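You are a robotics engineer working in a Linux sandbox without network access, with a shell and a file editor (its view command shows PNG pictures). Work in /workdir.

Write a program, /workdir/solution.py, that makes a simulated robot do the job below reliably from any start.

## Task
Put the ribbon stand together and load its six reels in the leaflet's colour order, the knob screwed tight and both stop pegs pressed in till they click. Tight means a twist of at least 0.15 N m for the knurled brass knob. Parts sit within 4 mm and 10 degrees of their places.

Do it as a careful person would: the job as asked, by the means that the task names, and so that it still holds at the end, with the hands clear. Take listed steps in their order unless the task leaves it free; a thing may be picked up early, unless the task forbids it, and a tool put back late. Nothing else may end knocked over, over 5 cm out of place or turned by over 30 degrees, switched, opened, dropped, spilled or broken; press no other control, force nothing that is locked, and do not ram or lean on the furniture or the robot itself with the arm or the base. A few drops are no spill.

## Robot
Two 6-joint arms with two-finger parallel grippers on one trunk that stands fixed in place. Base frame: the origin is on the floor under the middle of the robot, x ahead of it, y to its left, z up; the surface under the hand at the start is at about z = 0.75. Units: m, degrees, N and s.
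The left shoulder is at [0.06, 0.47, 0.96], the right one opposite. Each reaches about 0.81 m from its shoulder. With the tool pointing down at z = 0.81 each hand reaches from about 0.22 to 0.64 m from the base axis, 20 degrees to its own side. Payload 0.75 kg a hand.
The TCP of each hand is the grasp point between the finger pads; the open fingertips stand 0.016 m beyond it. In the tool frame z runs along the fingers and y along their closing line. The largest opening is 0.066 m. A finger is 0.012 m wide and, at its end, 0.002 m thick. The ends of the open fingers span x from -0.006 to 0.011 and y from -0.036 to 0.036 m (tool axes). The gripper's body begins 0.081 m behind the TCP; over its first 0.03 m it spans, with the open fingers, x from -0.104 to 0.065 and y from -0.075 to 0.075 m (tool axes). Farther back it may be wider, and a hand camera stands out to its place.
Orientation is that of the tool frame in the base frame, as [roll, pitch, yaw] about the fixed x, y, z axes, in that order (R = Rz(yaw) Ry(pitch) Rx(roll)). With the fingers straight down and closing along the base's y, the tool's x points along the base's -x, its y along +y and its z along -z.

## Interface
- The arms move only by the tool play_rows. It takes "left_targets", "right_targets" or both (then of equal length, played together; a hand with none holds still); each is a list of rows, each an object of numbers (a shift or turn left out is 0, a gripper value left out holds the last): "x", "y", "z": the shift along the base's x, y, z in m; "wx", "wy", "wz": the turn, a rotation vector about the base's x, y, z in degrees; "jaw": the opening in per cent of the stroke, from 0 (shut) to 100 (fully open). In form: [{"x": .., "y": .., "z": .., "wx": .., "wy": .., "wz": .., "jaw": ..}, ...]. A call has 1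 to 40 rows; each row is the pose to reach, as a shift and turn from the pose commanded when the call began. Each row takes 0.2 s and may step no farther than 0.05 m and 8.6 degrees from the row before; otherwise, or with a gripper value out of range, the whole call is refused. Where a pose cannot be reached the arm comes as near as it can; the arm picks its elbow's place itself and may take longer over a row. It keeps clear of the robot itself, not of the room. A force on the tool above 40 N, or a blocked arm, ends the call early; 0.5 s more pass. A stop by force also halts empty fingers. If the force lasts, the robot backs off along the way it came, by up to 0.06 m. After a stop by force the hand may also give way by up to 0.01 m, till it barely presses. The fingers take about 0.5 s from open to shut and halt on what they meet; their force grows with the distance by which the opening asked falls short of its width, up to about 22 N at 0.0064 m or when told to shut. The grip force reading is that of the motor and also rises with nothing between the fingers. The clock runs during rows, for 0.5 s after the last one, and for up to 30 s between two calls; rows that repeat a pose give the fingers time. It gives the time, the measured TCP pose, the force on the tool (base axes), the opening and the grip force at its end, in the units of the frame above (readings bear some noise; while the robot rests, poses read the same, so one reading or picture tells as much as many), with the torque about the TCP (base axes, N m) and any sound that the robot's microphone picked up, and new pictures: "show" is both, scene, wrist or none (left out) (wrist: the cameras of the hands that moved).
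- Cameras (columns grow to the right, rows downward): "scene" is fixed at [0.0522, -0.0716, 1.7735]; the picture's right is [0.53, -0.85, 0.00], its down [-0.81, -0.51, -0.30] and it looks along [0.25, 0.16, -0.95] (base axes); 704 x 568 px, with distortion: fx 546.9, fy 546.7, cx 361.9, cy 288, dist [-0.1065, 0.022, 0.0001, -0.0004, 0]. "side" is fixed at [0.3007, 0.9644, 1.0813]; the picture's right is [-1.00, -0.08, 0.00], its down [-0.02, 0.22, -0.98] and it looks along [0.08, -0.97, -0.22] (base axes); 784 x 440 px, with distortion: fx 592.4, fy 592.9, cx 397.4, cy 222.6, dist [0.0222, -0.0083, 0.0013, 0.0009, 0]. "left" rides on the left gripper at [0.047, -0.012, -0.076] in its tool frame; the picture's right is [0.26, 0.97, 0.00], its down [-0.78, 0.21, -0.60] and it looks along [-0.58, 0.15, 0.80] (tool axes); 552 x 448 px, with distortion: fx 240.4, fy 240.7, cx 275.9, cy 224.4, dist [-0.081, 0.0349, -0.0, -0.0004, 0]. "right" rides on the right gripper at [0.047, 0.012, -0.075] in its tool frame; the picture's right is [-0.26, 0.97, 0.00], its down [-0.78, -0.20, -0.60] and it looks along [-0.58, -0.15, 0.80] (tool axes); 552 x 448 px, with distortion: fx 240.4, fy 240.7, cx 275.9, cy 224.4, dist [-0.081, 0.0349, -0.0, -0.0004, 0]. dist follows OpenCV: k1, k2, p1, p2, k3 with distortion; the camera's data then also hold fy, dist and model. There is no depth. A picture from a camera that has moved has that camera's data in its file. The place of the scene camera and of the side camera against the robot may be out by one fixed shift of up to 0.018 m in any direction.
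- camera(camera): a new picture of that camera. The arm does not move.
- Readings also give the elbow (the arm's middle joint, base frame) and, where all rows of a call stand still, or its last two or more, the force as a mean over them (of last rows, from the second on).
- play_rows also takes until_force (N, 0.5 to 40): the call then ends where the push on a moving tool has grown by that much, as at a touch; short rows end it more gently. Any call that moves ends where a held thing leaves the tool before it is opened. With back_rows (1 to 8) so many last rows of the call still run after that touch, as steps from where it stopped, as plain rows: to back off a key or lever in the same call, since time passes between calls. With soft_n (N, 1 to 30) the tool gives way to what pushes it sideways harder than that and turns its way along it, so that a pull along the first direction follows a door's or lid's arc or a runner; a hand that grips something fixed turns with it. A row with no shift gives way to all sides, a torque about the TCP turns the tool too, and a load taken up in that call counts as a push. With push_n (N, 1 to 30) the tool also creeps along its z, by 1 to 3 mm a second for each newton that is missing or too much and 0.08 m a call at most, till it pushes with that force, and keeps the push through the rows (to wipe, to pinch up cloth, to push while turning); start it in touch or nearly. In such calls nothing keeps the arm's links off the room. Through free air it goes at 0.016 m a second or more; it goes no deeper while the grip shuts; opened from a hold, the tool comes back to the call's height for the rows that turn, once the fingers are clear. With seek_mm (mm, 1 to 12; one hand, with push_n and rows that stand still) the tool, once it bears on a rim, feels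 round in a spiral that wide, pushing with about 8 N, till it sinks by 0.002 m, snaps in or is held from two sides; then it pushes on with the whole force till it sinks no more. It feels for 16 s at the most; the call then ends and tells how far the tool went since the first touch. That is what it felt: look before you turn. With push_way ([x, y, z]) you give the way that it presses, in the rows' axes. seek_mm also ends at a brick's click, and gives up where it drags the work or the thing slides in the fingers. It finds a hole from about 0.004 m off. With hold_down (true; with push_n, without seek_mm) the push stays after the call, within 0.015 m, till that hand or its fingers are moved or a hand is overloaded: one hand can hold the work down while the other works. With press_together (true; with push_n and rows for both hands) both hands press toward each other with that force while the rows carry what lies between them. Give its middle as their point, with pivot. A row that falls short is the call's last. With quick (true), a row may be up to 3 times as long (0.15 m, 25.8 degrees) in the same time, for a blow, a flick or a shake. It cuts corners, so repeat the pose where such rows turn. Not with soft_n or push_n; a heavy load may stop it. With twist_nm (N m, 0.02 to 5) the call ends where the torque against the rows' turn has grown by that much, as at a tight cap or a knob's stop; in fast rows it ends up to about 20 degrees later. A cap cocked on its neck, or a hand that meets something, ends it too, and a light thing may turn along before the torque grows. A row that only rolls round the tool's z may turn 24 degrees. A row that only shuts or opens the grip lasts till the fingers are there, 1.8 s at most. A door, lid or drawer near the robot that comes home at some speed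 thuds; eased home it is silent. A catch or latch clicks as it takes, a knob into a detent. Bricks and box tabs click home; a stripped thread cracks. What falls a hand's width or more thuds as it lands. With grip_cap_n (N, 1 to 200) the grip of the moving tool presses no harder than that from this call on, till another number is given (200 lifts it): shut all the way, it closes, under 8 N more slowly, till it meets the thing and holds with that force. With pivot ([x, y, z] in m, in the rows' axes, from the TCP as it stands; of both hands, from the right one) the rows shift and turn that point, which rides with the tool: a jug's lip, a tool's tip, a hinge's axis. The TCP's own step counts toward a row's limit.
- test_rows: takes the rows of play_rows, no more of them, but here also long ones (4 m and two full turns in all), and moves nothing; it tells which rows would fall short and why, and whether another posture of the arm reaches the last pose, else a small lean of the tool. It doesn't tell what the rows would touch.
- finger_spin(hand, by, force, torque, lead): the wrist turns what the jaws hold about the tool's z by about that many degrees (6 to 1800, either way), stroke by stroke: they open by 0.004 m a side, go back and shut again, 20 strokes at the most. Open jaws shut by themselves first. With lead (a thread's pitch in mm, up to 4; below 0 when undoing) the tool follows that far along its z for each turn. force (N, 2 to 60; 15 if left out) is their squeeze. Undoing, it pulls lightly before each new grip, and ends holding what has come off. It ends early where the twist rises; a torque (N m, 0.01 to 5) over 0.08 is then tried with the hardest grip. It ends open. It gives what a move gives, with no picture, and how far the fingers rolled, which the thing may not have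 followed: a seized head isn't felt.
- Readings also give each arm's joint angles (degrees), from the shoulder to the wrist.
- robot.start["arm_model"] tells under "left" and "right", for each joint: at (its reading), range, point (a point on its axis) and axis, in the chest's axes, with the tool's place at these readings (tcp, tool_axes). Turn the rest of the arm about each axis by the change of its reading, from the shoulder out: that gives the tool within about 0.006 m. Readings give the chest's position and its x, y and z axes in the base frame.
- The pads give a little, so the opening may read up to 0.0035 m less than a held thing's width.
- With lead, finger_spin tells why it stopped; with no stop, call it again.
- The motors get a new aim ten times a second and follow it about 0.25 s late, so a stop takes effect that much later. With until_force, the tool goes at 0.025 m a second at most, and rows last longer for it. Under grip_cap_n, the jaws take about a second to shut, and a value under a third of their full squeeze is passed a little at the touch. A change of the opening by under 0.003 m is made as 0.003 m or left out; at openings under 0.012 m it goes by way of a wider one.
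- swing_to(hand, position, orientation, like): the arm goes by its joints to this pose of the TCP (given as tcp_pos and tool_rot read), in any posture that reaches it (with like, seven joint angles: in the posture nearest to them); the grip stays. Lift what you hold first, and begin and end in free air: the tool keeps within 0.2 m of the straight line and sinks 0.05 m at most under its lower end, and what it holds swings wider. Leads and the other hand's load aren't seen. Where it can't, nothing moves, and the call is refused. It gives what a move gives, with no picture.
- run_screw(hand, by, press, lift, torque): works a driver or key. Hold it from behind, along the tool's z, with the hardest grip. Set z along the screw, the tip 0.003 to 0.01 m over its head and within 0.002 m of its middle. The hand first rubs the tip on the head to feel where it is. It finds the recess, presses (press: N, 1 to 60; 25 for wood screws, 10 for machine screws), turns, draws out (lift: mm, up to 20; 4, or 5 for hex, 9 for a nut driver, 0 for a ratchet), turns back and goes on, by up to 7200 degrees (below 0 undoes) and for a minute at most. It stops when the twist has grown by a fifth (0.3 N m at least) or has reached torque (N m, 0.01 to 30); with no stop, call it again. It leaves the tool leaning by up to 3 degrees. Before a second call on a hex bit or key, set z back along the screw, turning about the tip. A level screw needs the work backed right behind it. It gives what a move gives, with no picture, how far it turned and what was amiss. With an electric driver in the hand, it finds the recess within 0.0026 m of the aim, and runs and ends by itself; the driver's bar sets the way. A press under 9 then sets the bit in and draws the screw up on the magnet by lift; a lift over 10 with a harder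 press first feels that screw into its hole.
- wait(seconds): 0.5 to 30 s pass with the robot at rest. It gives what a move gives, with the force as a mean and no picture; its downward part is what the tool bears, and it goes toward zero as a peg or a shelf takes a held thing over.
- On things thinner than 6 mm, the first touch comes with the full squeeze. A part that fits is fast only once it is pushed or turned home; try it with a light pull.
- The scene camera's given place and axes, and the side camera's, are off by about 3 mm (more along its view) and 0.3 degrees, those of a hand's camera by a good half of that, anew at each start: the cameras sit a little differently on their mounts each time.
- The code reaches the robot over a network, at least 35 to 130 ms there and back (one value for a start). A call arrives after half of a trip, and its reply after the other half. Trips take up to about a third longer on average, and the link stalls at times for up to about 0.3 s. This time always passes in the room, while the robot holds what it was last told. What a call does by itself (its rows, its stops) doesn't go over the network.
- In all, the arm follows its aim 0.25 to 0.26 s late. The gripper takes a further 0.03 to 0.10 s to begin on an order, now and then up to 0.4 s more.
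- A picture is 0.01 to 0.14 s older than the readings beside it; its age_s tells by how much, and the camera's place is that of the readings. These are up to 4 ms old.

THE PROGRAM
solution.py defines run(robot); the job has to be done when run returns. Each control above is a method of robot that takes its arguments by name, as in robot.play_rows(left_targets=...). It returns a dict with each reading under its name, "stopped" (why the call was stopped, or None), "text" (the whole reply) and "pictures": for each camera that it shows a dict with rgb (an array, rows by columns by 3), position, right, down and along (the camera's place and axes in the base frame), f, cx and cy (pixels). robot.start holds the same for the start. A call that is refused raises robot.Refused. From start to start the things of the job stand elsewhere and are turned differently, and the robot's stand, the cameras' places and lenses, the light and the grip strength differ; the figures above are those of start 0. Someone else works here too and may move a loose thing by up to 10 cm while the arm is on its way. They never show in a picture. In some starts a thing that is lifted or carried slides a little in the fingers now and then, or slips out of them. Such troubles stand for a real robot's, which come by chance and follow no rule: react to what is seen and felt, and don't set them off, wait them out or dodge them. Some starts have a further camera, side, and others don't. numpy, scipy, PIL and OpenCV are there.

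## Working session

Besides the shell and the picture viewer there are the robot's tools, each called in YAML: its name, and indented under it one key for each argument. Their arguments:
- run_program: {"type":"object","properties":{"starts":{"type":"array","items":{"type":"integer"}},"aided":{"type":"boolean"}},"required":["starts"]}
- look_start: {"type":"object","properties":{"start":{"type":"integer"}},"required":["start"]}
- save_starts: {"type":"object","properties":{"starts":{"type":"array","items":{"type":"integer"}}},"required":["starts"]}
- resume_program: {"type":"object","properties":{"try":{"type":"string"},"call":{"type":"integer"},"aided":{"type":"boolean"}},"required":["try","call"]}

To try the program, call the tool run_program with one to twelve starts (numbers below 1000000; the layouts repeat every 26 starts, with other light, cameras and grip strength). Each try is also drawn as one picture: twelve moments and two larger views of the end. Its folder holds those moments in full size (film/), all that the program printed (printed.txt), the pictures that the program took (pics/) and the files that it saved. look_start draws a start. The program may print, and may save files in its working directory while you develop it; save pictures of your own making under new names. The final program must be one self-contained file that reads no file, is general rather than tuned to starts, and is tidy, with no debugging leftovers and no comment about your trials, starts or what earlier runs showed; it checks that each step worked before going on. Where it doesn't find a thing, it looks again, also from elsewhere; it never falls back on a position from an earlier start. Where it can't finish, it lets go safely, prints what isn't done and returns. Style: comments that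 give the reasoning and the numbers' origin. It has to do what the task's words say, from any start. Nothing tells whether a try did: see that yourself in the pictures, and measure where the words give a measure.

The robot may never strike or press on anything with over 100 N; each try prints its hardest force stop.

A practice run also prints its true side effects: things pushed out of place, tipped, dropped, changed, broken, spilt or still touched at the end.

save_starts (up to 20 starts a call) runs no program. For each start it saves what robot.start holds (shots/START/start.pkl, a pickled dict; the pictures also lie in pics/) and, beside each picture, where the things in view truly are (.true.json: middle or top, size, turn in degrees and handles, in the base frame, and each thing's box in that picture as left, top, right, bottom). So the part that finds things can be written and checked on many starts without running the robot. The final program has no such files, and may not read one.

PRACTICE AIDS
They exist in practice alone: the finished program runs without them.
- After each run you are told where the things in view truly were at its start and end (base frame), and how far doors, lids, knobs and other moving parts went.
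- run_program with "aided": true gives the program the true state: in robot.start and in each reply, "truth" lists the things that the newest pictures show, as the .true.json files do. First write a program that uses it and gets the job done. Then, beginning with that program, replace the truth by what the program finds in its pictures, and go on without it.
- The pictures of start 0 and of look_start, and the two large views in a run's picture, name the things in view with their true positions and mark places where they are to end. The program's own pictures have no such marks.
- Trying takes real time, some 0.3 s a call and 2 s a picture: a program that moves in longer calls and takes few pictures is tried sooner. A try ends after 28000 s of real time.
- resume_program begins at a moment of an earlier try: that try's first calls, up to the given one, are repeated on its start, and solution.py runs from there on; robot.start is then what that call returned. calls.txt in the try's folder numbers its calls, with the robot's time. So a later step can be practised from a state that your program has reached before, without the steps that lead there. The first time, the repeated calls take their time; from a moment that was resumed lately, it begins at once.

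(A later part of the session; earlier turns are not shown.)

```bash
cd /workdir; cat src/f_cell.py
```

```text
# ---------------------------------------------------------------------------
# The work cell: the link to the robot, and what is known of the things in it.
# ---------------------------------------------------------------------------
# Hand poses (for the left; x, y, z, turn, tilt, way of tilt) that show the table from all
# sides and turn every joint a good deal, so that their offsets can be told apart.
VIEWS = ((0.30, 0.30, 0.96, -25, 0, 0), (0.27, 0.08, 0.95, 0, 25, -30), (0.47, 0.18, 0.97, -165, 0, 0),
         (0.45, 0.28, 0.96, -100, 30, -90), (0.42, 0.20, 0.96, 90, 55, -90))

# One sighting of a point: its first guess on the table, its height, and where a camera has it in its own axes.
Landmark = namedtuple("Landmark", "key place height arm picture seen")


class Moved(Trouble):
    """A part was seen, but not where it was expected."""


class Cell:
    def __init__(self, robot):
        self.robot = robot
        self.arms = [Arm(self, hand, robot.start) for hand in SIDE]
        self.stand, self.bar = Thing("stand", STAND, "walnut"), Thing("cross bar", BAR, "beech")
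        self.knob, self.block = Thing("knob", KNOB, "brass"), Thing("spare block", BLOCK, "beech")
        self.reels = {colour: Thing(f"{colour} reel", REEL, colour) for colour in RIBBONS}
        self.pegs = [Thing("stop peg", PEG, "walnut") for _ in range(2)]
        # Large and telling things come first; each that is found is ruled out for the next.
        self.parts = [self.stand, *self.reels.values(), self.bar, self.block, self.knob, *self.pegs]
        self.leaflet, self.platform = Thing("leaflet", LEAFLET), Thing("platform", PLATFORM, place=np.eye(4))
        self.order = None
        self.clicks = 0
        self.scene_error = np.eye(4)
        # The cells of the table, and how far each lies from anything but bare table and from unknown things.
        self.top = np.ones(CELLS.shape[:2], bool)
        self.bare = np.zeros(CELLS.shape[:2])
        self.clutter = np.ones(CELLS.shape[:2])

    def call(self, control, **arguments):
        try:
            reply = getattr(self.robot, control)(**arguments)
        except self.robot.Refused as refusal:
            raise Refusal(f"{control} was refused: {refusal}") from None
        self.clicks += any(line.startswith("heard") and "snap" in line for line in reply["text"].splitlines())
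        if "left_tcp_pos" in reply:
            for arm in self.arms:
                arm.read(reply)
        return reply

    def known(self, *but):
        """The things whose place is known, but for those named."""
        return [thing for thing in (self.platform, self.leaflet, *self.parts)
                if thing.known and not any(thing is other for other in but)]

    def held(self, arm):
        return next((part for part in self.parts if part.carrier is arm), None)

    def obstacles(self, *but, also=()):
        """All known things but those named and those that a hand carries."""
        return Obstacles([thing for thing in (*self.known(*but), *also) if not any(map(thing.rides, self.arms))],
                         self.clutter)

    def loose(self):
        """The parts that lie on the table and are still to go on the stand."""
        return [part for part in self.known(self.stand) if part.kind.opening and part.carrier is None]

    def travel(self, arm, q, jaw=None):
        load = [np.column_stack([moved_balls(inv(arm.pose) @ part.pose, part.shape.balls), part.shape.balls[:, 3]])
                for part in self.parts if part.rides(arm)]
        arm.travel(q, self.obstacles(), np.vstack(load + [np.zeros((0, 4))]), jaw)

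    def park(self, arm):
        if np.abs(arm.q - PARKED).max() > 5.0:
            self.travel(arm, PARKED)

    def move(self, arm, T, jaw=None):
        """Send a hand to a pose in free air. Only one arm works at a time, so they never meet."""
        for other in self.arms:
            if other is not arm:
                self.park(other)
        q = arm.posture(T)
        if q is None:
            raise Trouble(f"the {arm.hand} arm can't reach its goal")
        self.travel(arm, q, jaw)

    # -- Looking from afar --------------------------------------------------
    def scene_picture(self):
        for arm in self.arms:
            self.park(arm)
        picture = Picture(self.call("camera", camera="scene")["pictures"]["scene"])
        picture.place = picture.place @ self.scene_error
        picture.table = table_colour([picture])
        return picture

    def tour(self, arm, lift=0.0):
        """Pictures from the five views, each raised till the hand has 4 cm of room."""
        side = SIDE[arm.hand]
        for x, y, z, turn, tilt, way in VIEWS:
            T = pose(rot(np.cross(heading(side * way), UP) * tilt) @ tool_turn(side * turn), (x, side * y, z + lift))
            for _ in range(6):
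                if self.obstacles(self.platform).clearance(*arm.balls(arm.margins(T)[0], STROKE)).min() < 0.04:
                    T = shifted(T, 0.01 * UP)
            if arm.posture(T) is not None:
                self.move(arm, T, None if self.held(arm) else STROKE)
                yield arm.look()

    def find(self, picture, part):
        """Look for a part all over the table, in the way that it lay before and then in all others."""
        def look(region, level):
            rests = [part.rest], [rest for rest in part.kind.rests if rest is not part.rest]
            found = (search(picture, part, self.known(part), some, region, level=level) for some in rests)
            return next(filter(None, found), None)

        fits = [look(self.top, 0.0)]
        if part.fallen and self.stand.known:
            fit = look(STAND.shape.distance(apply(inv(self.stand.pose), CELLS + 0.01 * UP)) < 0.001, PLATE_TOP)
            # The plate's own edges can pass for half of a part.
            fits.append(fit if fit and fit.share > 0.7 else None)
        fit = max(filter(None, fits), key=lambda fit: fit.merit, default=None)
        if fit:
            before, same = part.local, fit.rest is part.rest
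            part.lay(fit.rest, fit.pose)
            # Reels may hide the stand's label, and a part on its side looks alike both ways; the smaller turn holds.
            alike = self.bar.rides(part) or same and part.rest.roll
            if alike and abs(wrap(part.yaw() - bearing(before[:3, :3] @ part.rest.pose[0, :3]))) > 90:
                part.put(turned(part.pose, rot_z(180)))
        return bool(fit)

    def survey(self, picture=None):
        """Bring the places of all parts up to date, and map the free table; gives the reels seen on the bar."""
        picture = picture or self.scene_picture()
        self.top = table_top(picture)
        if self.order is None:
            self.order, self.leaflet.local = read_leaflet(picture) or (None, None)
        loose = [part for part in self.parts if part.carrier is None]
        for part in loose:
            if part.known:
                fit = fit_thing(picture, part, [part.pose], ON_TABLE, 0.0, self.known(part))
                part.missing = (fit.share < 0.6 or gap(fit.pose, part.pose)[0] > 0.008
                                or colour_match(picture, part, fit.pose) < 0.15)
        for part in loose:
            if not part.known:
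                self.find(picture, part)
        self.map_table(picture)
        return self.measure_reels(picture)

    def measure_reels(self, picture):
        """The reels' own edges stay out of the stand's fit, or an error in their places would keep itself up."""
        stand, reels, seen = self.stand, [reel for reel in self.reels.values() if reel.firm], []
        if reels and stand.known:
            fit = fit_thing(picture, stand, [stand.pose], ON_TABLE, 0.0, self.known(stand), but=reels)
            for reel in reels:
                x = ribbon_place(picture, fit.pose @ self.bar.local, reel)
                if x is not None:
                    reel.local[0, 3] = x
                    seen.append(reel)
        return seen

    def map_table(self, picture):
        lit, bare = bare_cells(picture)
        parts = [part for part in self.known(self.platform, self.leaflet) if not any(map(part.rides, self.arms))]
        # The parts stand on bare table; 8 mm round them belong to their blurred edges.
        bare = (bare & self.top) | ndimage.binary_dilation(covered(picture, parts), iterations=4)
        self.bare = GRID * ndimage.distance_transform_edt(ndimage.binary_closing(bare, iterations=2))
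        clutter = ndimage.binary_opening(lit & ~bare, iterations=3)
        self.clutter = GRID * ndimage.distance_transform_edt(~clutter)

    def require(self, *parts):
        """Make sure that the parts and the leaflet are found; the hands look where the scene camera can't."""
        def wanting():
            return [thing for thing in (self.leaflet, *parts) if not thing.known]

        for arm in self.arms:
            for picture in self.tour(arm) if wanting() and arm.table is not None else ():
                if self.order is None:
                    self.order, self.leaflet.local = read_leaflet(picture) or (None, None)
                for part in parts:
                    if not part.known:
                        self.find(picture, part)
                if not wanting():
                    break
        if wanting():
            raise Trouble(f"the {wanting()[0].name} is not to be seen")

    # -- The joints' offsets ------------------------------------------------
    def calibrate(self):
        """Find each joint's offset, each hand camera's seat and the scene camera's error.

        All three cameras look at the same parts; the errors are those that make them agree.
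        """
        scene = self.scene_picture()
        self.survey(scene)
        views = []
        for arm in self.arms:
            pictures = list(self.tour(arm))
            if not arm.find_mount(pictures):
                raise Trouble(f"the {arm.hand} camera does not make out its fingers")
            arm.table = table_colour(pictures)
            views += [(arm, picture) for picture in pictures]
        given = scene.place @ inv(self.scene_error)
        for rough in (True, False):
            marks = self.landmarks(scene, None, False)
            for arm, picture in views:
                marks += self.landmarks(arm.place(picture), arm, rough)
            misses = self.adjust(marks, given)
            scene.place = given @ self.scene_error
            for part in self.parts:
                part.missing = True
            self.survey(scene)
        for arm in self.arms:
            agreeing = {id(mark.picture) for mark, miss in zip(marks, misses) if mark.arm is arm and miss < 2.5}
            if len(agreeing) < 3:
                raise Trouble(f"the {arm.hand} camera does not agree with the others")

    def landmarks(self, picture, arm, rough):
        """Where the picture shows the reels' middles and two points each of the bar and the stand."""
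        marks = []
        for part in (self.stand, self.bar, *self.reels.values()):
            if not part.known:
                continue
            if rough:
                near = np.linalg.norm((CELLS - part.pose[:3, 3])[..., :2], axis=-1) < 0.09
                fit = search(picture, part, self.known(part), [part.rest], near, rough=True)
            else:
                fit = fit_thing(picture, part, [part.pose], ON_TABLE * (2, 2, 1, 1, 1, 3), 0.01, self.known(part))
            if fit and fit.share > 0.7 and fit.amount > (25 if part.kind is REEL else 60):
                way = np.sign(fit.pose[:3, 0] @ part.pose[:3, 0])
                for x in (0.0,) if part.kind is REEL else (-0.07, 0.07):
                    marks.append(Landmark((part.name, x), apply(part.pose, (x, 0, 0))[:2], part.rest.pose[2, 3],
                                          arm, picture, apply(fit.X, (way * x, 0, 0))))
        return marks

    def adjust(self, marks, given):
        """Solve for the errors and the landmarks' places together; gives each sighting's miss in its own scatter."""
        keys = list(dict.fromkeys(mark.key for mark in marks))
        places = np.array([next(mark.place for mark in marks if mark.key == key) for key in keys])
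        # Joints read up to 6 degrees out; the scene camera sits 0.3 degrees and up to 2 cm off.
        scatter = np.concatenate([np.full(12, 3.0), np.radians(np.full(3, 0.3)), np.full(3, 0.012)])

        def misses(values):
            rows = []
            for mark in marks:
                if mark.arm is None:
                    camera = twist(given, values[12:18])
                else:
                    offset = values[:12].reshape(2, 6)[self.arms.index(mark.arm)]
                    camera = forward(mark.arm.hand, mark.picture.q + offset)[0] @ mark.arm.mount
                point = np.append(values[18:].reshape(-1, 2)[keys.index(mark.key)], TABLE + mark.height)
                miss = frame(mark.seen, (1, 0, 0)).T @ ((point - camera[:3, 3]) @ camera[:3, :3] - mark.seen)
                # Across its ray a sighting is good to 2 mm; along it, it rests on the apparent size.
                rows.append(miss / (0.002, 0.002, 0.002 + 6 * norm(mark.seen) ** 2 / mark.picture.f))
            return np.array(rows)

        def residuals(values, weights):
            return np.concatenate([(misses(values) * weights[:, None]).ravel(), values[:18] / scatter])

        values = np.concatenate([arm.offset for arm in self.arms] + [np.zeros(6), places.ravel()])
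        weights = np.ones(len(marks))
        # Wrong sightings lose their weight step by step.
        for leeway in (8.0, 4.0, 2.5, 2.5):
            values = least_squares(residuals, values, args=(weights,), x_scale="jac", max_nfev=8).x
            sizes = np.linalg.norm(misses(values), axis=1)
            weights = 1 / (1 + (sizes / leeway) ** 2)
        for arm, offset in zip(self.arms, values[:12].reshape(2, 6)):
            arm.offset = offset
        self.scene_error = twist(np.eye(4), values[12:18])
        return sizes

    # -- Looking closely ----------------------------------------------------
    def watch(self, picture, part, reach, pivot=(0, 0, 0)):
        """Take a loose part's place from a close picture, seeking it as far as `reach`; a plan bears half of that."""
        before = part.pose
        # From afar a peg is a few pixels, and shadows mislead about which way it points.
        turns = part.rest.turns if part.kind is PEG and reach > 0.01 else (0,)
        guesses, others = [turned(before, rot_z(turn)) for turn in turns], self.known(part)
        if part.kind is STAND:
            # Free to tilt from the start, the tall stand could settle with its top one edge aside.
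            level = fit_thing(picture, part, guesses, ON_TABLE * (0.1, 0.1, 1, 1, 1, 1), reach, others)
            fit = fit_thing(picture, part, [level.pose], ON_TABLE, 0.0, others)
        else:
            fit = fit_thing(picture, part, guesses, ON_TABLE, reach, others)
        if part.kind is BAR:
            self.check_along(picture, part, fit)
        if reach > 0.01 and len(part.kind.rests) > 1:
            self.check_rest(picture, part, fit)
        # In the hand's own shadow colours mislead; clear edges at the very place are proof enough.
        sure = part.kind is STAND or fit.share > 0.65 and gap(fit.pose, before)[0] < 0.006
        if fit.share > part.kind.share and (sure or colour_match(picture, part, fit.pose) > 0.1):
            part.put(part.levelled(fit.pose, pivot))
            distance = norm(apply(part.pose, pivot) - apply(before, pivot))
            if distance < reach / 2 + 0.004 and gap(part.pose, before)[1] < 25.0:
                return
        else:
            part.missing = True
        raise Moved(f"the {part.name} is not where it was")

    def check_along(self, picture, part, fit):
        """A long part that was moved along itself, by up to 10 cm, still shows most of its edges at the old place."""
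        if fit.share < 0.88:
            guesses = part.pose @ pose(None, np.outer(np.linspace(-0.1, 0.1, 9), (1, 0, 0)))
            other = fit_thing(picture, part, guesses, ON_TABLE, 0.02, self.known(part))
            if other.share > max(fit.share + 0.12, 0.7):
                part.put(part.levelled(other.pose))
                raise Moved(f"the {part.name} has moved")

    def check_rest(self, picture, part, fit):
        """A part may have fallen on another face than the fit has it; its outline tells, and its hole."""
        def merit(rest, fit):
            return fit.share * (shows_hole(picture, fit.pose[:3, 3] + rest.pose[2, 3] * UP) in (rest.holed, None))

        present, site = part.rest, part.pose @ inv(part.rest.pose)
        best = max(merit(present, fit) + 0.15, part.kind.share)
        for rest in part.kind.rests if best < 0.95 else ():
            guesses = site @ pose(rot_z(vec(*rest.turns))) @ rest.pose
            other = fit_thing(picture, part, guesses, ON_TABLE, 0.02, self.known(part))
            if rest is not present and merit(rest, other) > best:
                best = merit(rest, other)
                part.lay(rest, other.pose)
        if part.rest is not present:
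            raise Moved(f"the {part.name} lies on another face")

    def check_grip(self, arm, part=None):
        part = part or self.held(arm)
        if not part.kind.widths[0] < arm.width < part.kind.widths[1]:
            if part.carrier is arm:
                part.lose()
            raise Trouble(f"the {part.name} is not in the fingers")

    def measure_hold(self, arm, picture):
        """Find how the part lies in the fingers, since it may slide; tells whether the picture shows it."""
        self.check_grip(arm)
        part = self.held(arm)
        others, axes = self.known(part), arm.pose[:3, :3]
        if part.kind is PEG:
            # The margin round the fingers would hide most of a peg. Its pin is a mirror and its head
            # looks alike at any tilt, so the tilt stays as it was when the peg lay on the table.
            unmasked, spread = picture.showing(picture.rgb), IN_HAND * (0.05, 0.02, 0.05, 1, 0.5, 1)
            near, far = (fit_thing(unmasked, part, [part.pose], spread, reach, others, axes) for reach in (0.0, 0.004))
            # The bar's hole can pass for the pin, so only a clearly better fit shows a slide.
            fit = far if far.share > near.share + 0.15 else near
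            fit.pose[:3, :3] = part.pose[:3, :3]
        else:
            fit = fit_thing(picture, part, [part.pose], IN_HAND, 0.0, others, axes)
            if fit.share <= part.kind.share:
                guesses = [turned(part.pose, rot(axes[:, 1] * turn)) for turn in (0, -15, 15)]
                fit = fit_thing(picture, part, guesses, 3 * IN_HAND, 0.006, others, axes)
        if fit.share > part.kind.share:
            part.put(fit.pose, arm)
        return fit.share > part.kind.share
```

```bash
cd /workdir; cat src/i_job.py
```

```text
# ---------------------------------------------------------------------------
# The job, in the leaflet's steps. Each step may be begun again after trouble.
# ---------------------------------------------------------------------------
Step = namedtuple("Step", "name way work")
PUSHING_TIP = vec(0.0094, 0, 0.016)     # the fingertips' edge that leads when the tilted hand pushes a reel
PRESSING_TIP = vec(-0.0004, 0, 0.016)   # and their other edge, which is then the lowest
REEL_SAG = BORE_RADIUS - ROD_RADIUS     # a reel hangs on the bar
KNOB_HOLD = KNOB.rests[0].holds[0].part
# The knob's middle when 4 mm of the stud are inside it and its thread begins, and when it bears on the hub.
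KNOB_PERCHED, KNOB_SEATED = STUD_TOP - 0.004 + KNOB_HEIGHT / 2, SEAT + HUB_HEIGHT + KNOB_HEIGHT / 2
KNOB_PITCH = 0.001
# A hole takes up a miss of about 1.5 mm, so a pin that misses is tried again that far to each side.
HOPS = [0.0015 * vec(x, y, 0) for x, y in ((0, 0), (1, 0), (-1, 0), (0, 1), (0, -1), (2, 0), (-2, 0),
                                          (1, 1), (-1, -1), (1, -1), (-1, 1))]
TIGHT = 0.23        # N m: the 0.15 that the task asks, 0.06 for the wrist's own friction, and some to spare


class Job(Handler):
    def steps(self):
        order = self.cell.order
        steps = [Step("cross bar", BAR_WAY, self.fit_bar), Step("knob", KNOB_WAY, self.fit_knob)]
        for (k, place), end in product(enumerate(REEL_PLACES), (-1, 1)):
            reel = self.cell.reels[order[3 + k] if end > 0 else order[2 - k]]
            steps.append(Step(reel.name, reel_way(end, place), partial(self.load_reel, reel, end, place)))
        for name, end in (("first", -1), ("second", 1)):
            steps.append(Step(f"{name} stop peg", peg_way(end), partial(self.fit_peg, end)))
        return steps + [Step("checking the reels' places", peg_way(1), self.check_reels)]

    def sight(self, arm, reach, pivot):
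        """Measure the held part and the stand in one picture, so that the arm's own error drops out."""
        cell, picture = self.cell, arm.look()
        if cell.held(arm) and not cell.measure_hold(arm, picture):
            cell.held(arm).askew = True
            raise Trouble(f"the {cell.held(arm).name} can't be made out in the fingers")
        cell.watch(picture, cell.stand, reach, pivot)
        return picture

    def sight_end(self, arm, reach, end):
        """Like sight, and then go by the bar's end itself, which is nearer and what matters."""
        cell, bar, point = self.cell, self.cell.bar, vec(end * PEG_HOLE, 0, 0)
        picture = self.sight(arm, reach, point + BAR_AXIS * UP)
        bodies, axes = [(thing.shape, thing.pose) for thing in cell.known(bar)], bar.pose[:3, :3]
        # Only right over it does the hand see enough of the end to seek it along the bar.
        shifts = (0.0,) if reach > 0.01 else (0.0, -0.003, 0.003, -0.006, 0.006)
        spread = vec(0.1, 0.1, 0.3, 0.0015, 0.0015, 0.001)
        fit = max((fit_part(picture, bar.shape, shifted(bar.pose, shift * axes[:, 0]), spread, 0.0, bodies, axes)
                   for shift in shifts), key=lambda fit: fit.amount)
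        if fit.share > bar.kind.share:
            cell.stand.put(shifted(cell.stand.pose, apply(fit.pose, point) - apply(bar.pose, point)))
        return picture

    def seen_on_stand(self, picture, part, guesses, spread):
        """Where the picture shows a part that sits on the stand, in the stand's axes."""
        stand = self.cell.stand
        fit = fit_thing(picture, part, guesses, spread, 0.0, self.cell.known(part), stand.pose[:3, :3])
        if fit.share < part.kind.share:
            raise Trouble(f"the {part.name} can't be made out on the stand")
        return inv(stand.pose) @ fit.pose

    def best_hand(self, way):
        """The arm and the turn for going back to a part that is on the stand already."""
        options = [(*self.planner.best_turn(arm, way, way.kind.rests[0].holds[0].part), arm) for arm in self.cell.arms]
        _, end, arm = min(options, key=lambda option: option[0])
        return arm, end[:3, :3]

    def feel_in(self, arm, mouth, tip, beside):
        """Lower the held part's point `tip` 3 mm past the pose `mouth`, where a pin meets its hole.

        The part's distance from the camera is uncertain by 4 mm; a touch `beside` the mouth settles it.
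        Gives a function that tells the tip's height over the mouth.
        """
        part = self.cell.held(arm)

        def tool(shift):
            return mouth @ pose(None, shift - tip) @ inv(part.local)

        def height():
            return (apply(part.pose, tip) - mouth[:3, 3])[2]

        # A picture can't tell well how a touch has tilted the part, so it gets one round for each grip.
        part.askew = True
        if not arm.feel(shifted(tool(0.007 * UP), beside), apply(part.local, tip), 0.012):
            raise Trouble(f"the {part.name} does not meet the stand")
        sight_line = apply(part.pose, tip) - (arm.pose @ arm.mount)[:3, 3]
        part.put(shifted(part.pose, -height() / sight_line[2] * sight_line), arm)
        for shift in HOPS:
            arm.glide(shifted(arm.pose, (0.004 - height()) * UP), 0.003)
            arm.feel(tool(shift + 0.002 * UP), apply(part.local, tip), 0.006)
            # A hole may be snug: 6 N take a peg's pin only 2 to 5 mm in, but beside the hole they take it nowhere.
            for force in (6, 6, 9, 9):
                if height() < -0.003 or arm.press(apply(part.local, tip), force)[2] > -0.0005 and height() > -0.0015:
                    break
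            if height() < -0.003:
                return height
        raise Trouble(f"the {part.name} does not go on")

    # -- Bar and knob -------------------------------------------------------
    def onto_stud(self, arm, turn, thickness):
        """Look at the stud from either side of the held part, and feel the part's hole onto it."""
        cell, stand, part = self.cell, self.cell.stand, self.cell.held(arm)
        top, underside = STUD_TOP * UP, -thickness / 2 * UP

        def tool(aside, up):
            return stand.pose @ pose(turn, top) @ pose(None, (0, aside, up) - underside) @ inv(part.local)

        cell.move(arm, tool(0, 0.03))
        arm.way_out = arm.pose
        self.sight(arm, 0.02, top)
        peeks = []
        for aside in (PEEK, -PEEK):
            arm.glide(tool(aside, 0.012))
            self.sight(arm, 0.004, top)
            peeks.append(stand.pose)
        stand.put(between(*peeks, 0.5))
        arm.way_out = tool(0, 0.03)
        mouth = stand.pose @ pose(turn, top)
        return self.feel_in(arm, mouth, underside, -0.007 * mouth[:3, 1])

    def fit_bar(self):
        cell, bar = self.cell, self.cell.bar
        if bar.carrier is cell.stand:
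            return
        arm, turn = self.fetch(bar, BAR_WAY)
        height = self.onto_stud(arm, turn, HUB_HEIGHT)
        # Let go any higher, the bar cocks on the stud; so it is pressed onto its seat. If it lands on a cheek,
        # it is lifted a little and tried farther to one side, or turned.
        middle, across, seat = bar.local[:3, 3], cell.stand.pose[:3, 1], SEAT - STUD_TOP
        arm.glide(shifted(arm.pose, (seat - height()) * UP), 0.003)
        for aside, wiggle in ((0, 0), (-0.002, 0), (0.003, 0), (-0.001, 2.5), (0, -5)):
            if aside or wiggle:
                arm.glide(turned(shifted(arm.pose, 0.003 * UP + aside * across), rot_z(wiggle), middle), 0.003)
            for force in (6, 6, 9, 12):
                if arm.press(middle, force)[2] > -0.0005 and height() < seat + 0.002:
                    break
            if height() < seat + 0.002:
                break
        arm.relax()
        self.sight(arm, 0.004, STUD_TOP * UP)
        # From above, heights read up to 4 mm too large; on top of the cheeks the bar would be 6 mm higher still.
        x, y, z = (inv(cell.stand.pose) @ bar.pose)[:3, 3]
        if math.hypot(x, y) > 0.003 or z > BAR_AXIS + 0.0055:
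            raise Trouble("the cross bar does not reach its seat")
        bar.put(cell.stand.pose @ pose(None, BAR_AXIS * UP), cell.stand)
        self.let_go(arm, BAR.opening, arm.way_out)

    def fit_knob(self):
        cell, stand, knob = self.cell, self.cell.stand, self.cell.knob
        if knob.carrier is stand:
            arm, turn = self.best_hand(KNOB_WAY)
            cell.move(arm, stand.pose @ pose(turn, (STUD_TOP + 0.04) * UP) @ inv(KNOB_HOLD), KNOB.opening)
            arm.way_out = arm.pose
            self.sight(arm, 0.02, STUD_TOP * UP)
        else:
            arm, turn = self.fetch(knob, KNOB_WAY)
            self.onto_stud(arm, turn, KNOB_HEIGHT)
            arm.relax()
            knob.put(stand.pose @ pose(None, KNOB_PERCHED * UP), stand)
            self.wind(arm)
        if not knob.firm:
            self.screw_knob(arm)
        self.let_go(arm, KNOB.opening, arm.way_out)
        # The bar had 2.5 degrees of play between the cheeks; now it is fast.
        picture = self.sight(arm, 0.01, STUD_TOP * UP)
        bar = self.seen_on_stand(picture, cell.bar, [cell.bar.pose], vec(0.2, 0.2, 2.0, 0.002, 0.002, 0.002))
        cell.bar.put(stand.pose @ pose(rot_z(bearing(bar[:3, 0])), BAR_AXIS * UP), stand)
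        cell.bar.firm = True

    def screw_knob(self, arm):
        """A fingertip that catches on the hub could feign the stop, so two more grips must find the knob tight."""
        knob, stops = self.cell.knob, 0
        for _ in range(18):
            self.regrip(arm)
            stops = stops + 1 if (self.tighten if stops else self.wind)(arm) else 0
            if stops == 3:
                knob.local, knob.firm = pose(None, KNOB_SEATED * UP), True
                return
        raise Trouble("the knob does not come tight")

    def regrip(self, arm):
        """Open, roll the wrist back to the start of its range, and shut again with the knob in the pads' middle."""
        knob = self.cell.knob
        arm.set_jaw(KNOB.opening)
        arm.roll(165 * SIDE[arm.hand] - arm.aim[5], 20)
        for _ in range(2):
            self.sight(arm, 0.01, STUD_TOP * UP)
            R = frame(-UP, arm.pose[:3, 0])
            T = pose(R, knob.pose[:3, 3] - R @ KNOB_HOLD[:3, 3])
            far = gap(arm.pose, T)[0] > 0.006
            arm.settle(T, within=0.001, tries=3)
            if not far:
                break
        arm.way_out = shifted(arm.pose, 0.04 * UP)
        arm.set_jaw(0.0)
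        self.cell.check_grip(arm, knob)

    def wind(self, arm):
        """Turn the knob clockwise through the wrist's whole range; tells whether it has met the hub.

        The hand goes round the knob's axis, 4 mm off its own, and bears down a little, or the stand would walk.
        """
        knob, T, before, stopped = self.cell.knob, arm.pose, arm.q[5], False
        middle = (inv(T) @ knob.pose)[:3, 3] * (1, 0, 1)
        postures = [arm.posture(T @ turned(pose(None, KNOB_PITCH * turn / 360 * UP), rot_z(turn), middle))
                    for turn in np.arange(7.0, 163.0 + SIDE[arm.hand] * before, 7.0)]
        postures = [q for q in postures if q is not None]
        while postures and not stopped:
            stopped = arm.play(arm.aims(postures[:23]), twist_nm=0.1, push_n=5)["stopped"]
            postures = postures[23:]
            self.cell.check_grip(arm, knob)
        arm.relax()
        knob.local = pose(None, max(KNOB_SEATED, knob.local[2, 3] - KNOB_PITCH * abs(arm.q[5] - before) / 360) * UP)
        return bool(stopped)

    def tighten(self, arm):
        """Turn on by 4 degrees at a time; tells whether the knob stands the twist that is asked.

        A stop on twist would turn the wrist back a little, and the knob with it. 8 N straight down keep
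        the stand from turning, but take from the pads' hold, so the push is eased when they slide.
        The pads slip round before anything can be harmed.
        """
        middle, firm, force, slid = (inv(arm.pose) @ self.cell.knob.pose)[:3, 3] * (1, 0, 1), 0, 8, 0.0
        for _ in range(10):
            sunk = -arm.press(middle, force, arm.posture(arm.pose @ turned(np.eye(4), rot_z(4), middle)))[2]
            force, slid = max(force - 2 * (sunk > 0.0005), 2), slid + sunk
            # 6 mm farther down the fingertips would rub on the hub, which feigns a twist.
            if slid > 0.0045:
                break
            firm += arm.torque[2] > TIGHT
            if firm == 2:
                break
        arm.relax()
        self.cell.check_grip(arm, self.cell.knob)
        return firm > 0

    # -- Reels --------------------------------------------------------------
    def load_reel(self, reel, end, place):
        bar, way = self.cell.bar, reel_way(end, place)
        if reel.carrier is bar:
            held = REEL.rests[0].holds[0].part
            arm, turn = self.best_hand(way)
        else:
            arm, turn = self.fetch(reel, way)
            self.thread_reel(arm, turn, end)
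            held = reel.local
            reel.put(bar.pose @ pose(turn, (0, 0, -REEL_SAG) + (inv(bar.pose) @ reel.pose)[:3, 3] * (1, 0, 0)), bar)
            arm.set_jaw(REEL.opening)
        self.push_reel(arm, reel, turn @ held[:3, :3].T, end, place)
        reel.firm = True

    def thread_reel(self, arm, turn, end):
        """The bar's chamfer takes up 2.8 mm. The reel goes on till its outer face is 11 mm past the bar's end."""
        cell, reel, tip = self.cell, self.cell.held(arm), vec(end * BAR_END, 0, BAR_AXIS)

        def tool(x, aside=np.zeros(3)):
            # In these pictures a reel seems 0.7 mm higher than it is.
            return cell.bar.pose @ pose(turn, (end * x, 0, 0.0007) + turn @ aside) @ inv(reel.local)

        cell.move(arm, tool(0.16))
        arm.way_out = arm.pose
        self.sight(arm, 0.02, tip)
        # A hard shove would rock the stand and shift the reels on it, so the hand feels for the bar's end.
        for shift in HOPS[:7]:
            arm.glide(tool(0.134))
            self.sight(arm, 0.004, tip)
            if not arm.feel(tool(0.130, shift), reel.local[:3, 3], 0.010, -end * cell.bar.pose[:3, 0]):
                break
        else:
            raise Trouble(f"the {reel.name} does not find the bar's end")
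        # Feeling leaves the hand 2 degrees askew, which is all the bore's play; so it is squared before it goes on.
        for x in (0.119, 0.090):
            arm.glide(tool(x), 0.003)
        self.sight(arm, 0.004, tip)
        if norm((inv(cell.bar.pose) @ reel.pose)[:3, 3] - (end * 0.090, 0, 0)) > 0.005:
            raise Trouble(f"the {reel.name} does not go onto the bar")
        arm.relax()

    def push_reel(self, arm, reel, turn, end, place):
        """With the fingertips astride the bar, push the reel to its place; it can't be drawn back, so in stages."""
        cell, bar = self.cell, self.cell.bar
        along = end * bar.pose[:3, 0]

        def tool(x):
            """The hand that touches a reel whose middle is at x."""
            return bar.pose @ pose(turn, (end * (x + REEL_WIDTH / 2), 0, 0) - turn @ PUSHING_TIP)

        def put(x):
            reel.local = pose(reel.local[:3, :3], (end * x, 0, -REEL_SAG))

        def measure():
            picture = self.sight(arm, 0.006, vec(end * place, 0, BAR_AXIS))
            guesses = [shifted(reel.pose, shift * along) for shift in (0.0, -0.004, 0.004, 0.008)]
            x = end * self.seen_on_stand(picture, reel, guesses, vec(2, 2, 2, 0.005, 0.0015, 0.0015))[0, 3]
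            put(x)
            return x

        if arm.way_out is None:
            cell.move(arm, tool(0.125), 0.024)
            self.sight(arm, 0.02, vec(end * BAR_END, 0, BAR_AXIS))
        arm.way_out = tool(0.125)
        arm.glide(tool(end * reel.local[0, 3] + 0.015))
        arm.set_jaw(0.024)
        x = measure()
        if x > place + 0.002:
            goal = min(x - 0.001, place + 0.006)
            arm.glide(tool(goal), 0.004)
            put(goal)
            x = measure()
        # Once the fingertips touch the reel, it goes as far as they do.
        for _ in range(4):
            if x > place + 0.0015:
                arm.glide(shifted(arm.pose, (place + 0.0005 - x) * along), 0.002)
                put(place + 0.0005)
                x = measure()
        arm.withdraw()
        if x > place + 0.003:
            raise Trouble(f"the {reel.name} stops {1000 * (x - place):.0f} mm short of its place")

    def check_reels(self):
        """Later work may have nudged a reel. One that is over 2.5 mm off its place is slid back."""
        cell = self.cell
        reels = [cell.reels[colour] for colour in cell.order]
        places = vec(*(-place for place in REEL_PLACES[::-1]), *REEL_PLACES)
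        for _ in range(6):
            if len(cell.survey()) < len(reels):
                raise Trouble("not all reels are to be seen on the bar")
            misses = vec(*(reel.local[0, 3] for reel in reels)) - places
            if np.abs(misses).max() < 0.0025:
                return
            self.slide_reel(reels[np.abs(misses).argmax()], -misses[np.abs(misses).argmax()])
        raise Trouble("a reel does not stay in its place")

    def slide_reel(self, reel, shift):
        """Take a reel by its rim from above, and move it along the bar."""
        cell, bar = self.cell, self.cell.bar
        turns = np.array([tool_turn(*angles) for angles in product((0, 180), (0, 20, -20), (0, 25, -25))])
        tools = pose(turns, reel.local[:3, 3])[:, None] @ pose(None, [-GRIP, -GRIP - STANDOFF * UP])
        obstacles = cell.obstacles(*self.planner.assembly())
        costs = np.array([arm.strain(bar.pose @ tools, STROKE, obstacles) for arm in cell.arms])
        which, best = np.unravel_index(costs.argmin(), costs.shape)
        arm, (tool, standoff) = cell.arms[which], tools[best]
        cell.move(arm, bar.pose @ standoff, STROKE)
        arm.way_out = arm.pose
        self.sight(arm, 0.02, apply(bar.local, reel.local[:3, 3]))
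        arm.settle(bar.pose @ tool, way=arm.pose[:3, 2], within=0.001, tries=3)
        arm.set_jaw(0.0, 4)
        cell.check_grip(arm, reel)
        arm.glide(shifted(arm.pose, shift * bar.pose[:3, 0]), 0.002)
        arm.relax()
        reel.local[0, 3] += shift
        self.let_go(arm, STROKE, arm.pose @ pose(None, (0, 0, -STANDOFF)))

    # -- Pegs ---------------------------------------------------------------
    def fit_peg(self, end):
        cell, way = self.cell, peg_way(end)

        def cost(peg):
            return -np.inf if peg.carrier else self.planner.fetch(peg, way)[0] if peg.known else np.inf

        peg = next((peg for peg in cell.pegs if peg.carrier is cell.bar and end * peg.local[0, 3] > 0), None)
        if peg is None:
            peg = min((peg for peg in cell.pegs if peg.carrier is not cell.bar), key=cost)
            self.start_peg(*self.fetch(peg, way), end)
        if not peg.firm:
            self.press_peg(peg, end)
        peg.put(cell.bar.pose @ pose(peg.local[:3, :3], (end * PEG_HOLE, 0, ROD_RADIUS + PEG_HEAD / 2)), cell.bar)

    def start_peg(self, arm, turn, end):
        """Feel the pin into its hole, and press it as hard as the pads bear."""
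        cell, bar, peg = self.cell, self.cell.bar, self.cell.held(arm)
        hole = vec(end * PEG_HOLE, 0, ROD_RADIUS)

        def tool(out, up):
            return bar.pose @ pose(turn, hole + (end * out, 0, up) - PEG_TIP) @ inv(peg.local)

        cell.move(arm, tool(0.02, 0.015))
        arm.way_out = arm.pose
        self.sight_end(arm, 0.02, end)
        arm.settle(tool(0, 0.008), apply(peg.local, PEG_TIP), tries=2)
        arm.way_out = tool(0, 0.015)
        self.sight_end(arm, 0.004, end)
        height = self.feel_in(arm, bar.pose @ pose(turn, hole), PEG_TIP, 0.0045 * end * bar.pose[:3, 0])
        # Most pegs click at 11 to 14 N; from about 17 N on the pads slide down the head.
        with suppress(Trouble):
            peg.firm = self.press_home(arm, apply(peg.local, PEG_TIP), PEG_PIN + height(), 14)
        # A pin that is under 5 mm in would fall out, and the hand also sinks when the pin slides off the bar.
        # But pads that have left the head must open anyhow, since they may be on the bar's end, which is as thick.
        if not peg.firm and self.pads_on_head(arm, peg):
            if height() > -0.005 or norm((apply(inv(bar.pose) @ peg.pose, PEG_TIP) - hole)[:2]) > 0.004:
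                raise Trouble("the stop peg has missed its hole")
        way_out = tool(0.03, 0.01)
        peg.put(bar.pose @ pose(turn, hole + max(height(), -PEG_PIN) * UP - PEG_TIP), bar)
        self.let_go(arm, PEG.opening, way_out)

    def pads_on_head(self, arm, peg):
        """Measure how far the held peg has slid up between the pads; tells whether they still have its head."""
        picture, before = arm.look(), peg.pose
        guesses = [shifted(before, slide * UP) for slide in np.arange(0.0, 0.022, 0.003)]
        peg.put(fit_thing(picture.showing(picture.rgb), peg, guesses, vec(0.1, 0.1, 0.1, 0.001, 0.001, 0.003), 0.0,
                          self.cell.known(peg)).pose, arm)
        return peg.pose[2, 3] - before[2, 3] < PEG_HEAD / 2 and arm.width > PEG.widths[0]

    def press_home(self, arm, tip, depth, most):
        """Press ever harder till it clicks, and tell whether it did. Going past `depth` or sideways is a slip."""
        clicks, gone, force = self.cell.clicks, np.zeros(3), 8
        while self.cell.clicks == clicks and force <= most and norm(gone[:2]) < 0.0035 and -gone[2] < depth + 0.003:
            step = arm.press(tip, force)
            gone += step
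            force += 3 * (step[2] > -0.0007)
        arm.relax()
        return self.cell.clicks > clicks

    def press_peg(self, peg, end):
        """Press on the head with the shut fingertips, which can push harder than the pads hold."""
        cell, bar = self.cell, self.cell.bar
        arm, turn = self.best_hand(peg_way(end))
        turn = turn @ PEG.rests[0].holds[1].part[:3, :3].T

        def tool(up):
            return bar.pose @ pose(turn, (end * PEG_HOLE, 0, ROD_RADIUS + PEG_HEAD + up) - turn @ PRESSING_TIP)

        cell.move(arm, tool(0.03), 0.0)
        arm.way_out = arm.pose
        self.sight_end(arm, 0.02, end)
        if not arm.feel(tool(PEG_PIN), PRESSING_TIP, PEG_PIN + 0.004):
            peg.lose()
            raise Trouble("the stop peg is not in its hole")
        # From 30 N on the stand might tip.
        peg.firm = self.press_home(arm, PRESSING_TIP, arm.pose[2, 3] - tool(-0.002)[2, 3], 26)
        arm.withdraw()
        if not peg.firm:
            raise Trouble("the stop peg does not click")

    # -- Going through the steps --------------------------------------------
    def recover(self):
        """Take the hands back into free air; fingers that shouldn't hold anything open first."""
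        for arm in self.cell.arms:
            if self.cell.held(arm):
                with suppress(Trouble):
                    self.cell.check_grip(arm)
            with suppress(Trouble):
                if arm.way_out is not None:
                    arm.relax()
                    if not self.cell.held(arm):
                        arm.set_jaw(arm.width + 0.012)
                    arm.withdraw()

    def attempt(self, name, work, tries=7):
        for _ in range(tries):
            try:
                return work()
            except Trouble as trouble:
                print(f"{name}: {trouble}")
                self.recover()
        raise Trouble(f"gave up at: {name}")

    def prepare(self, steps):
        """Look at the table afresh and see that the stand stands well for the steps that are left."""
        cell = self.cell
        cell.survey()
        cell.require(cell.stand)
        ways, bare = [step.way for step in steps], cell.bar.carrier is not cell.stand
        # The bare stand is easily moved; later it stays where it is, unless the next step can hardly be done there.
        ahead, bearable = (ways, 4.0) if bare else (ways[:1], 20.0)
        awkward = self.planner.work_costs(cell.stand.pose[None], ahead)[0] > bearable
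        for arm in cell.arms:
            part = cell.held(arm)
            needed = part and part.kind is steps[0].way.kind and (part.kind is not REEL or part.name == steps[0].name)
            if part and (awkward or not needed):
                self.set_down(arm)
                cell.survey()
        if awkward:
            self.place_stand([way for way in ways if way.kind in (BAR, KNOB)] + END_WAYS, bearable)
        if any(way.kind is REEL for way in ways) and not any(map(cell.held, cell.arms)):
            self.clear_round_stand(steps[0].name)

    def do(self, steps):
        self.prepare(steps)
        steps[0].work()

    def finish(self):
        """Lay down whatever a hand still holds, and take the hands clear."""
        for arm in self.cell.arms:
            if self.cell.held(arm):
                self.attempt("letting go", partial(self.set_down, arm), 3)
        for arm in self.cell.arms:
            self.attempt("parking", partial(self.cell.park, arm), 3)
```

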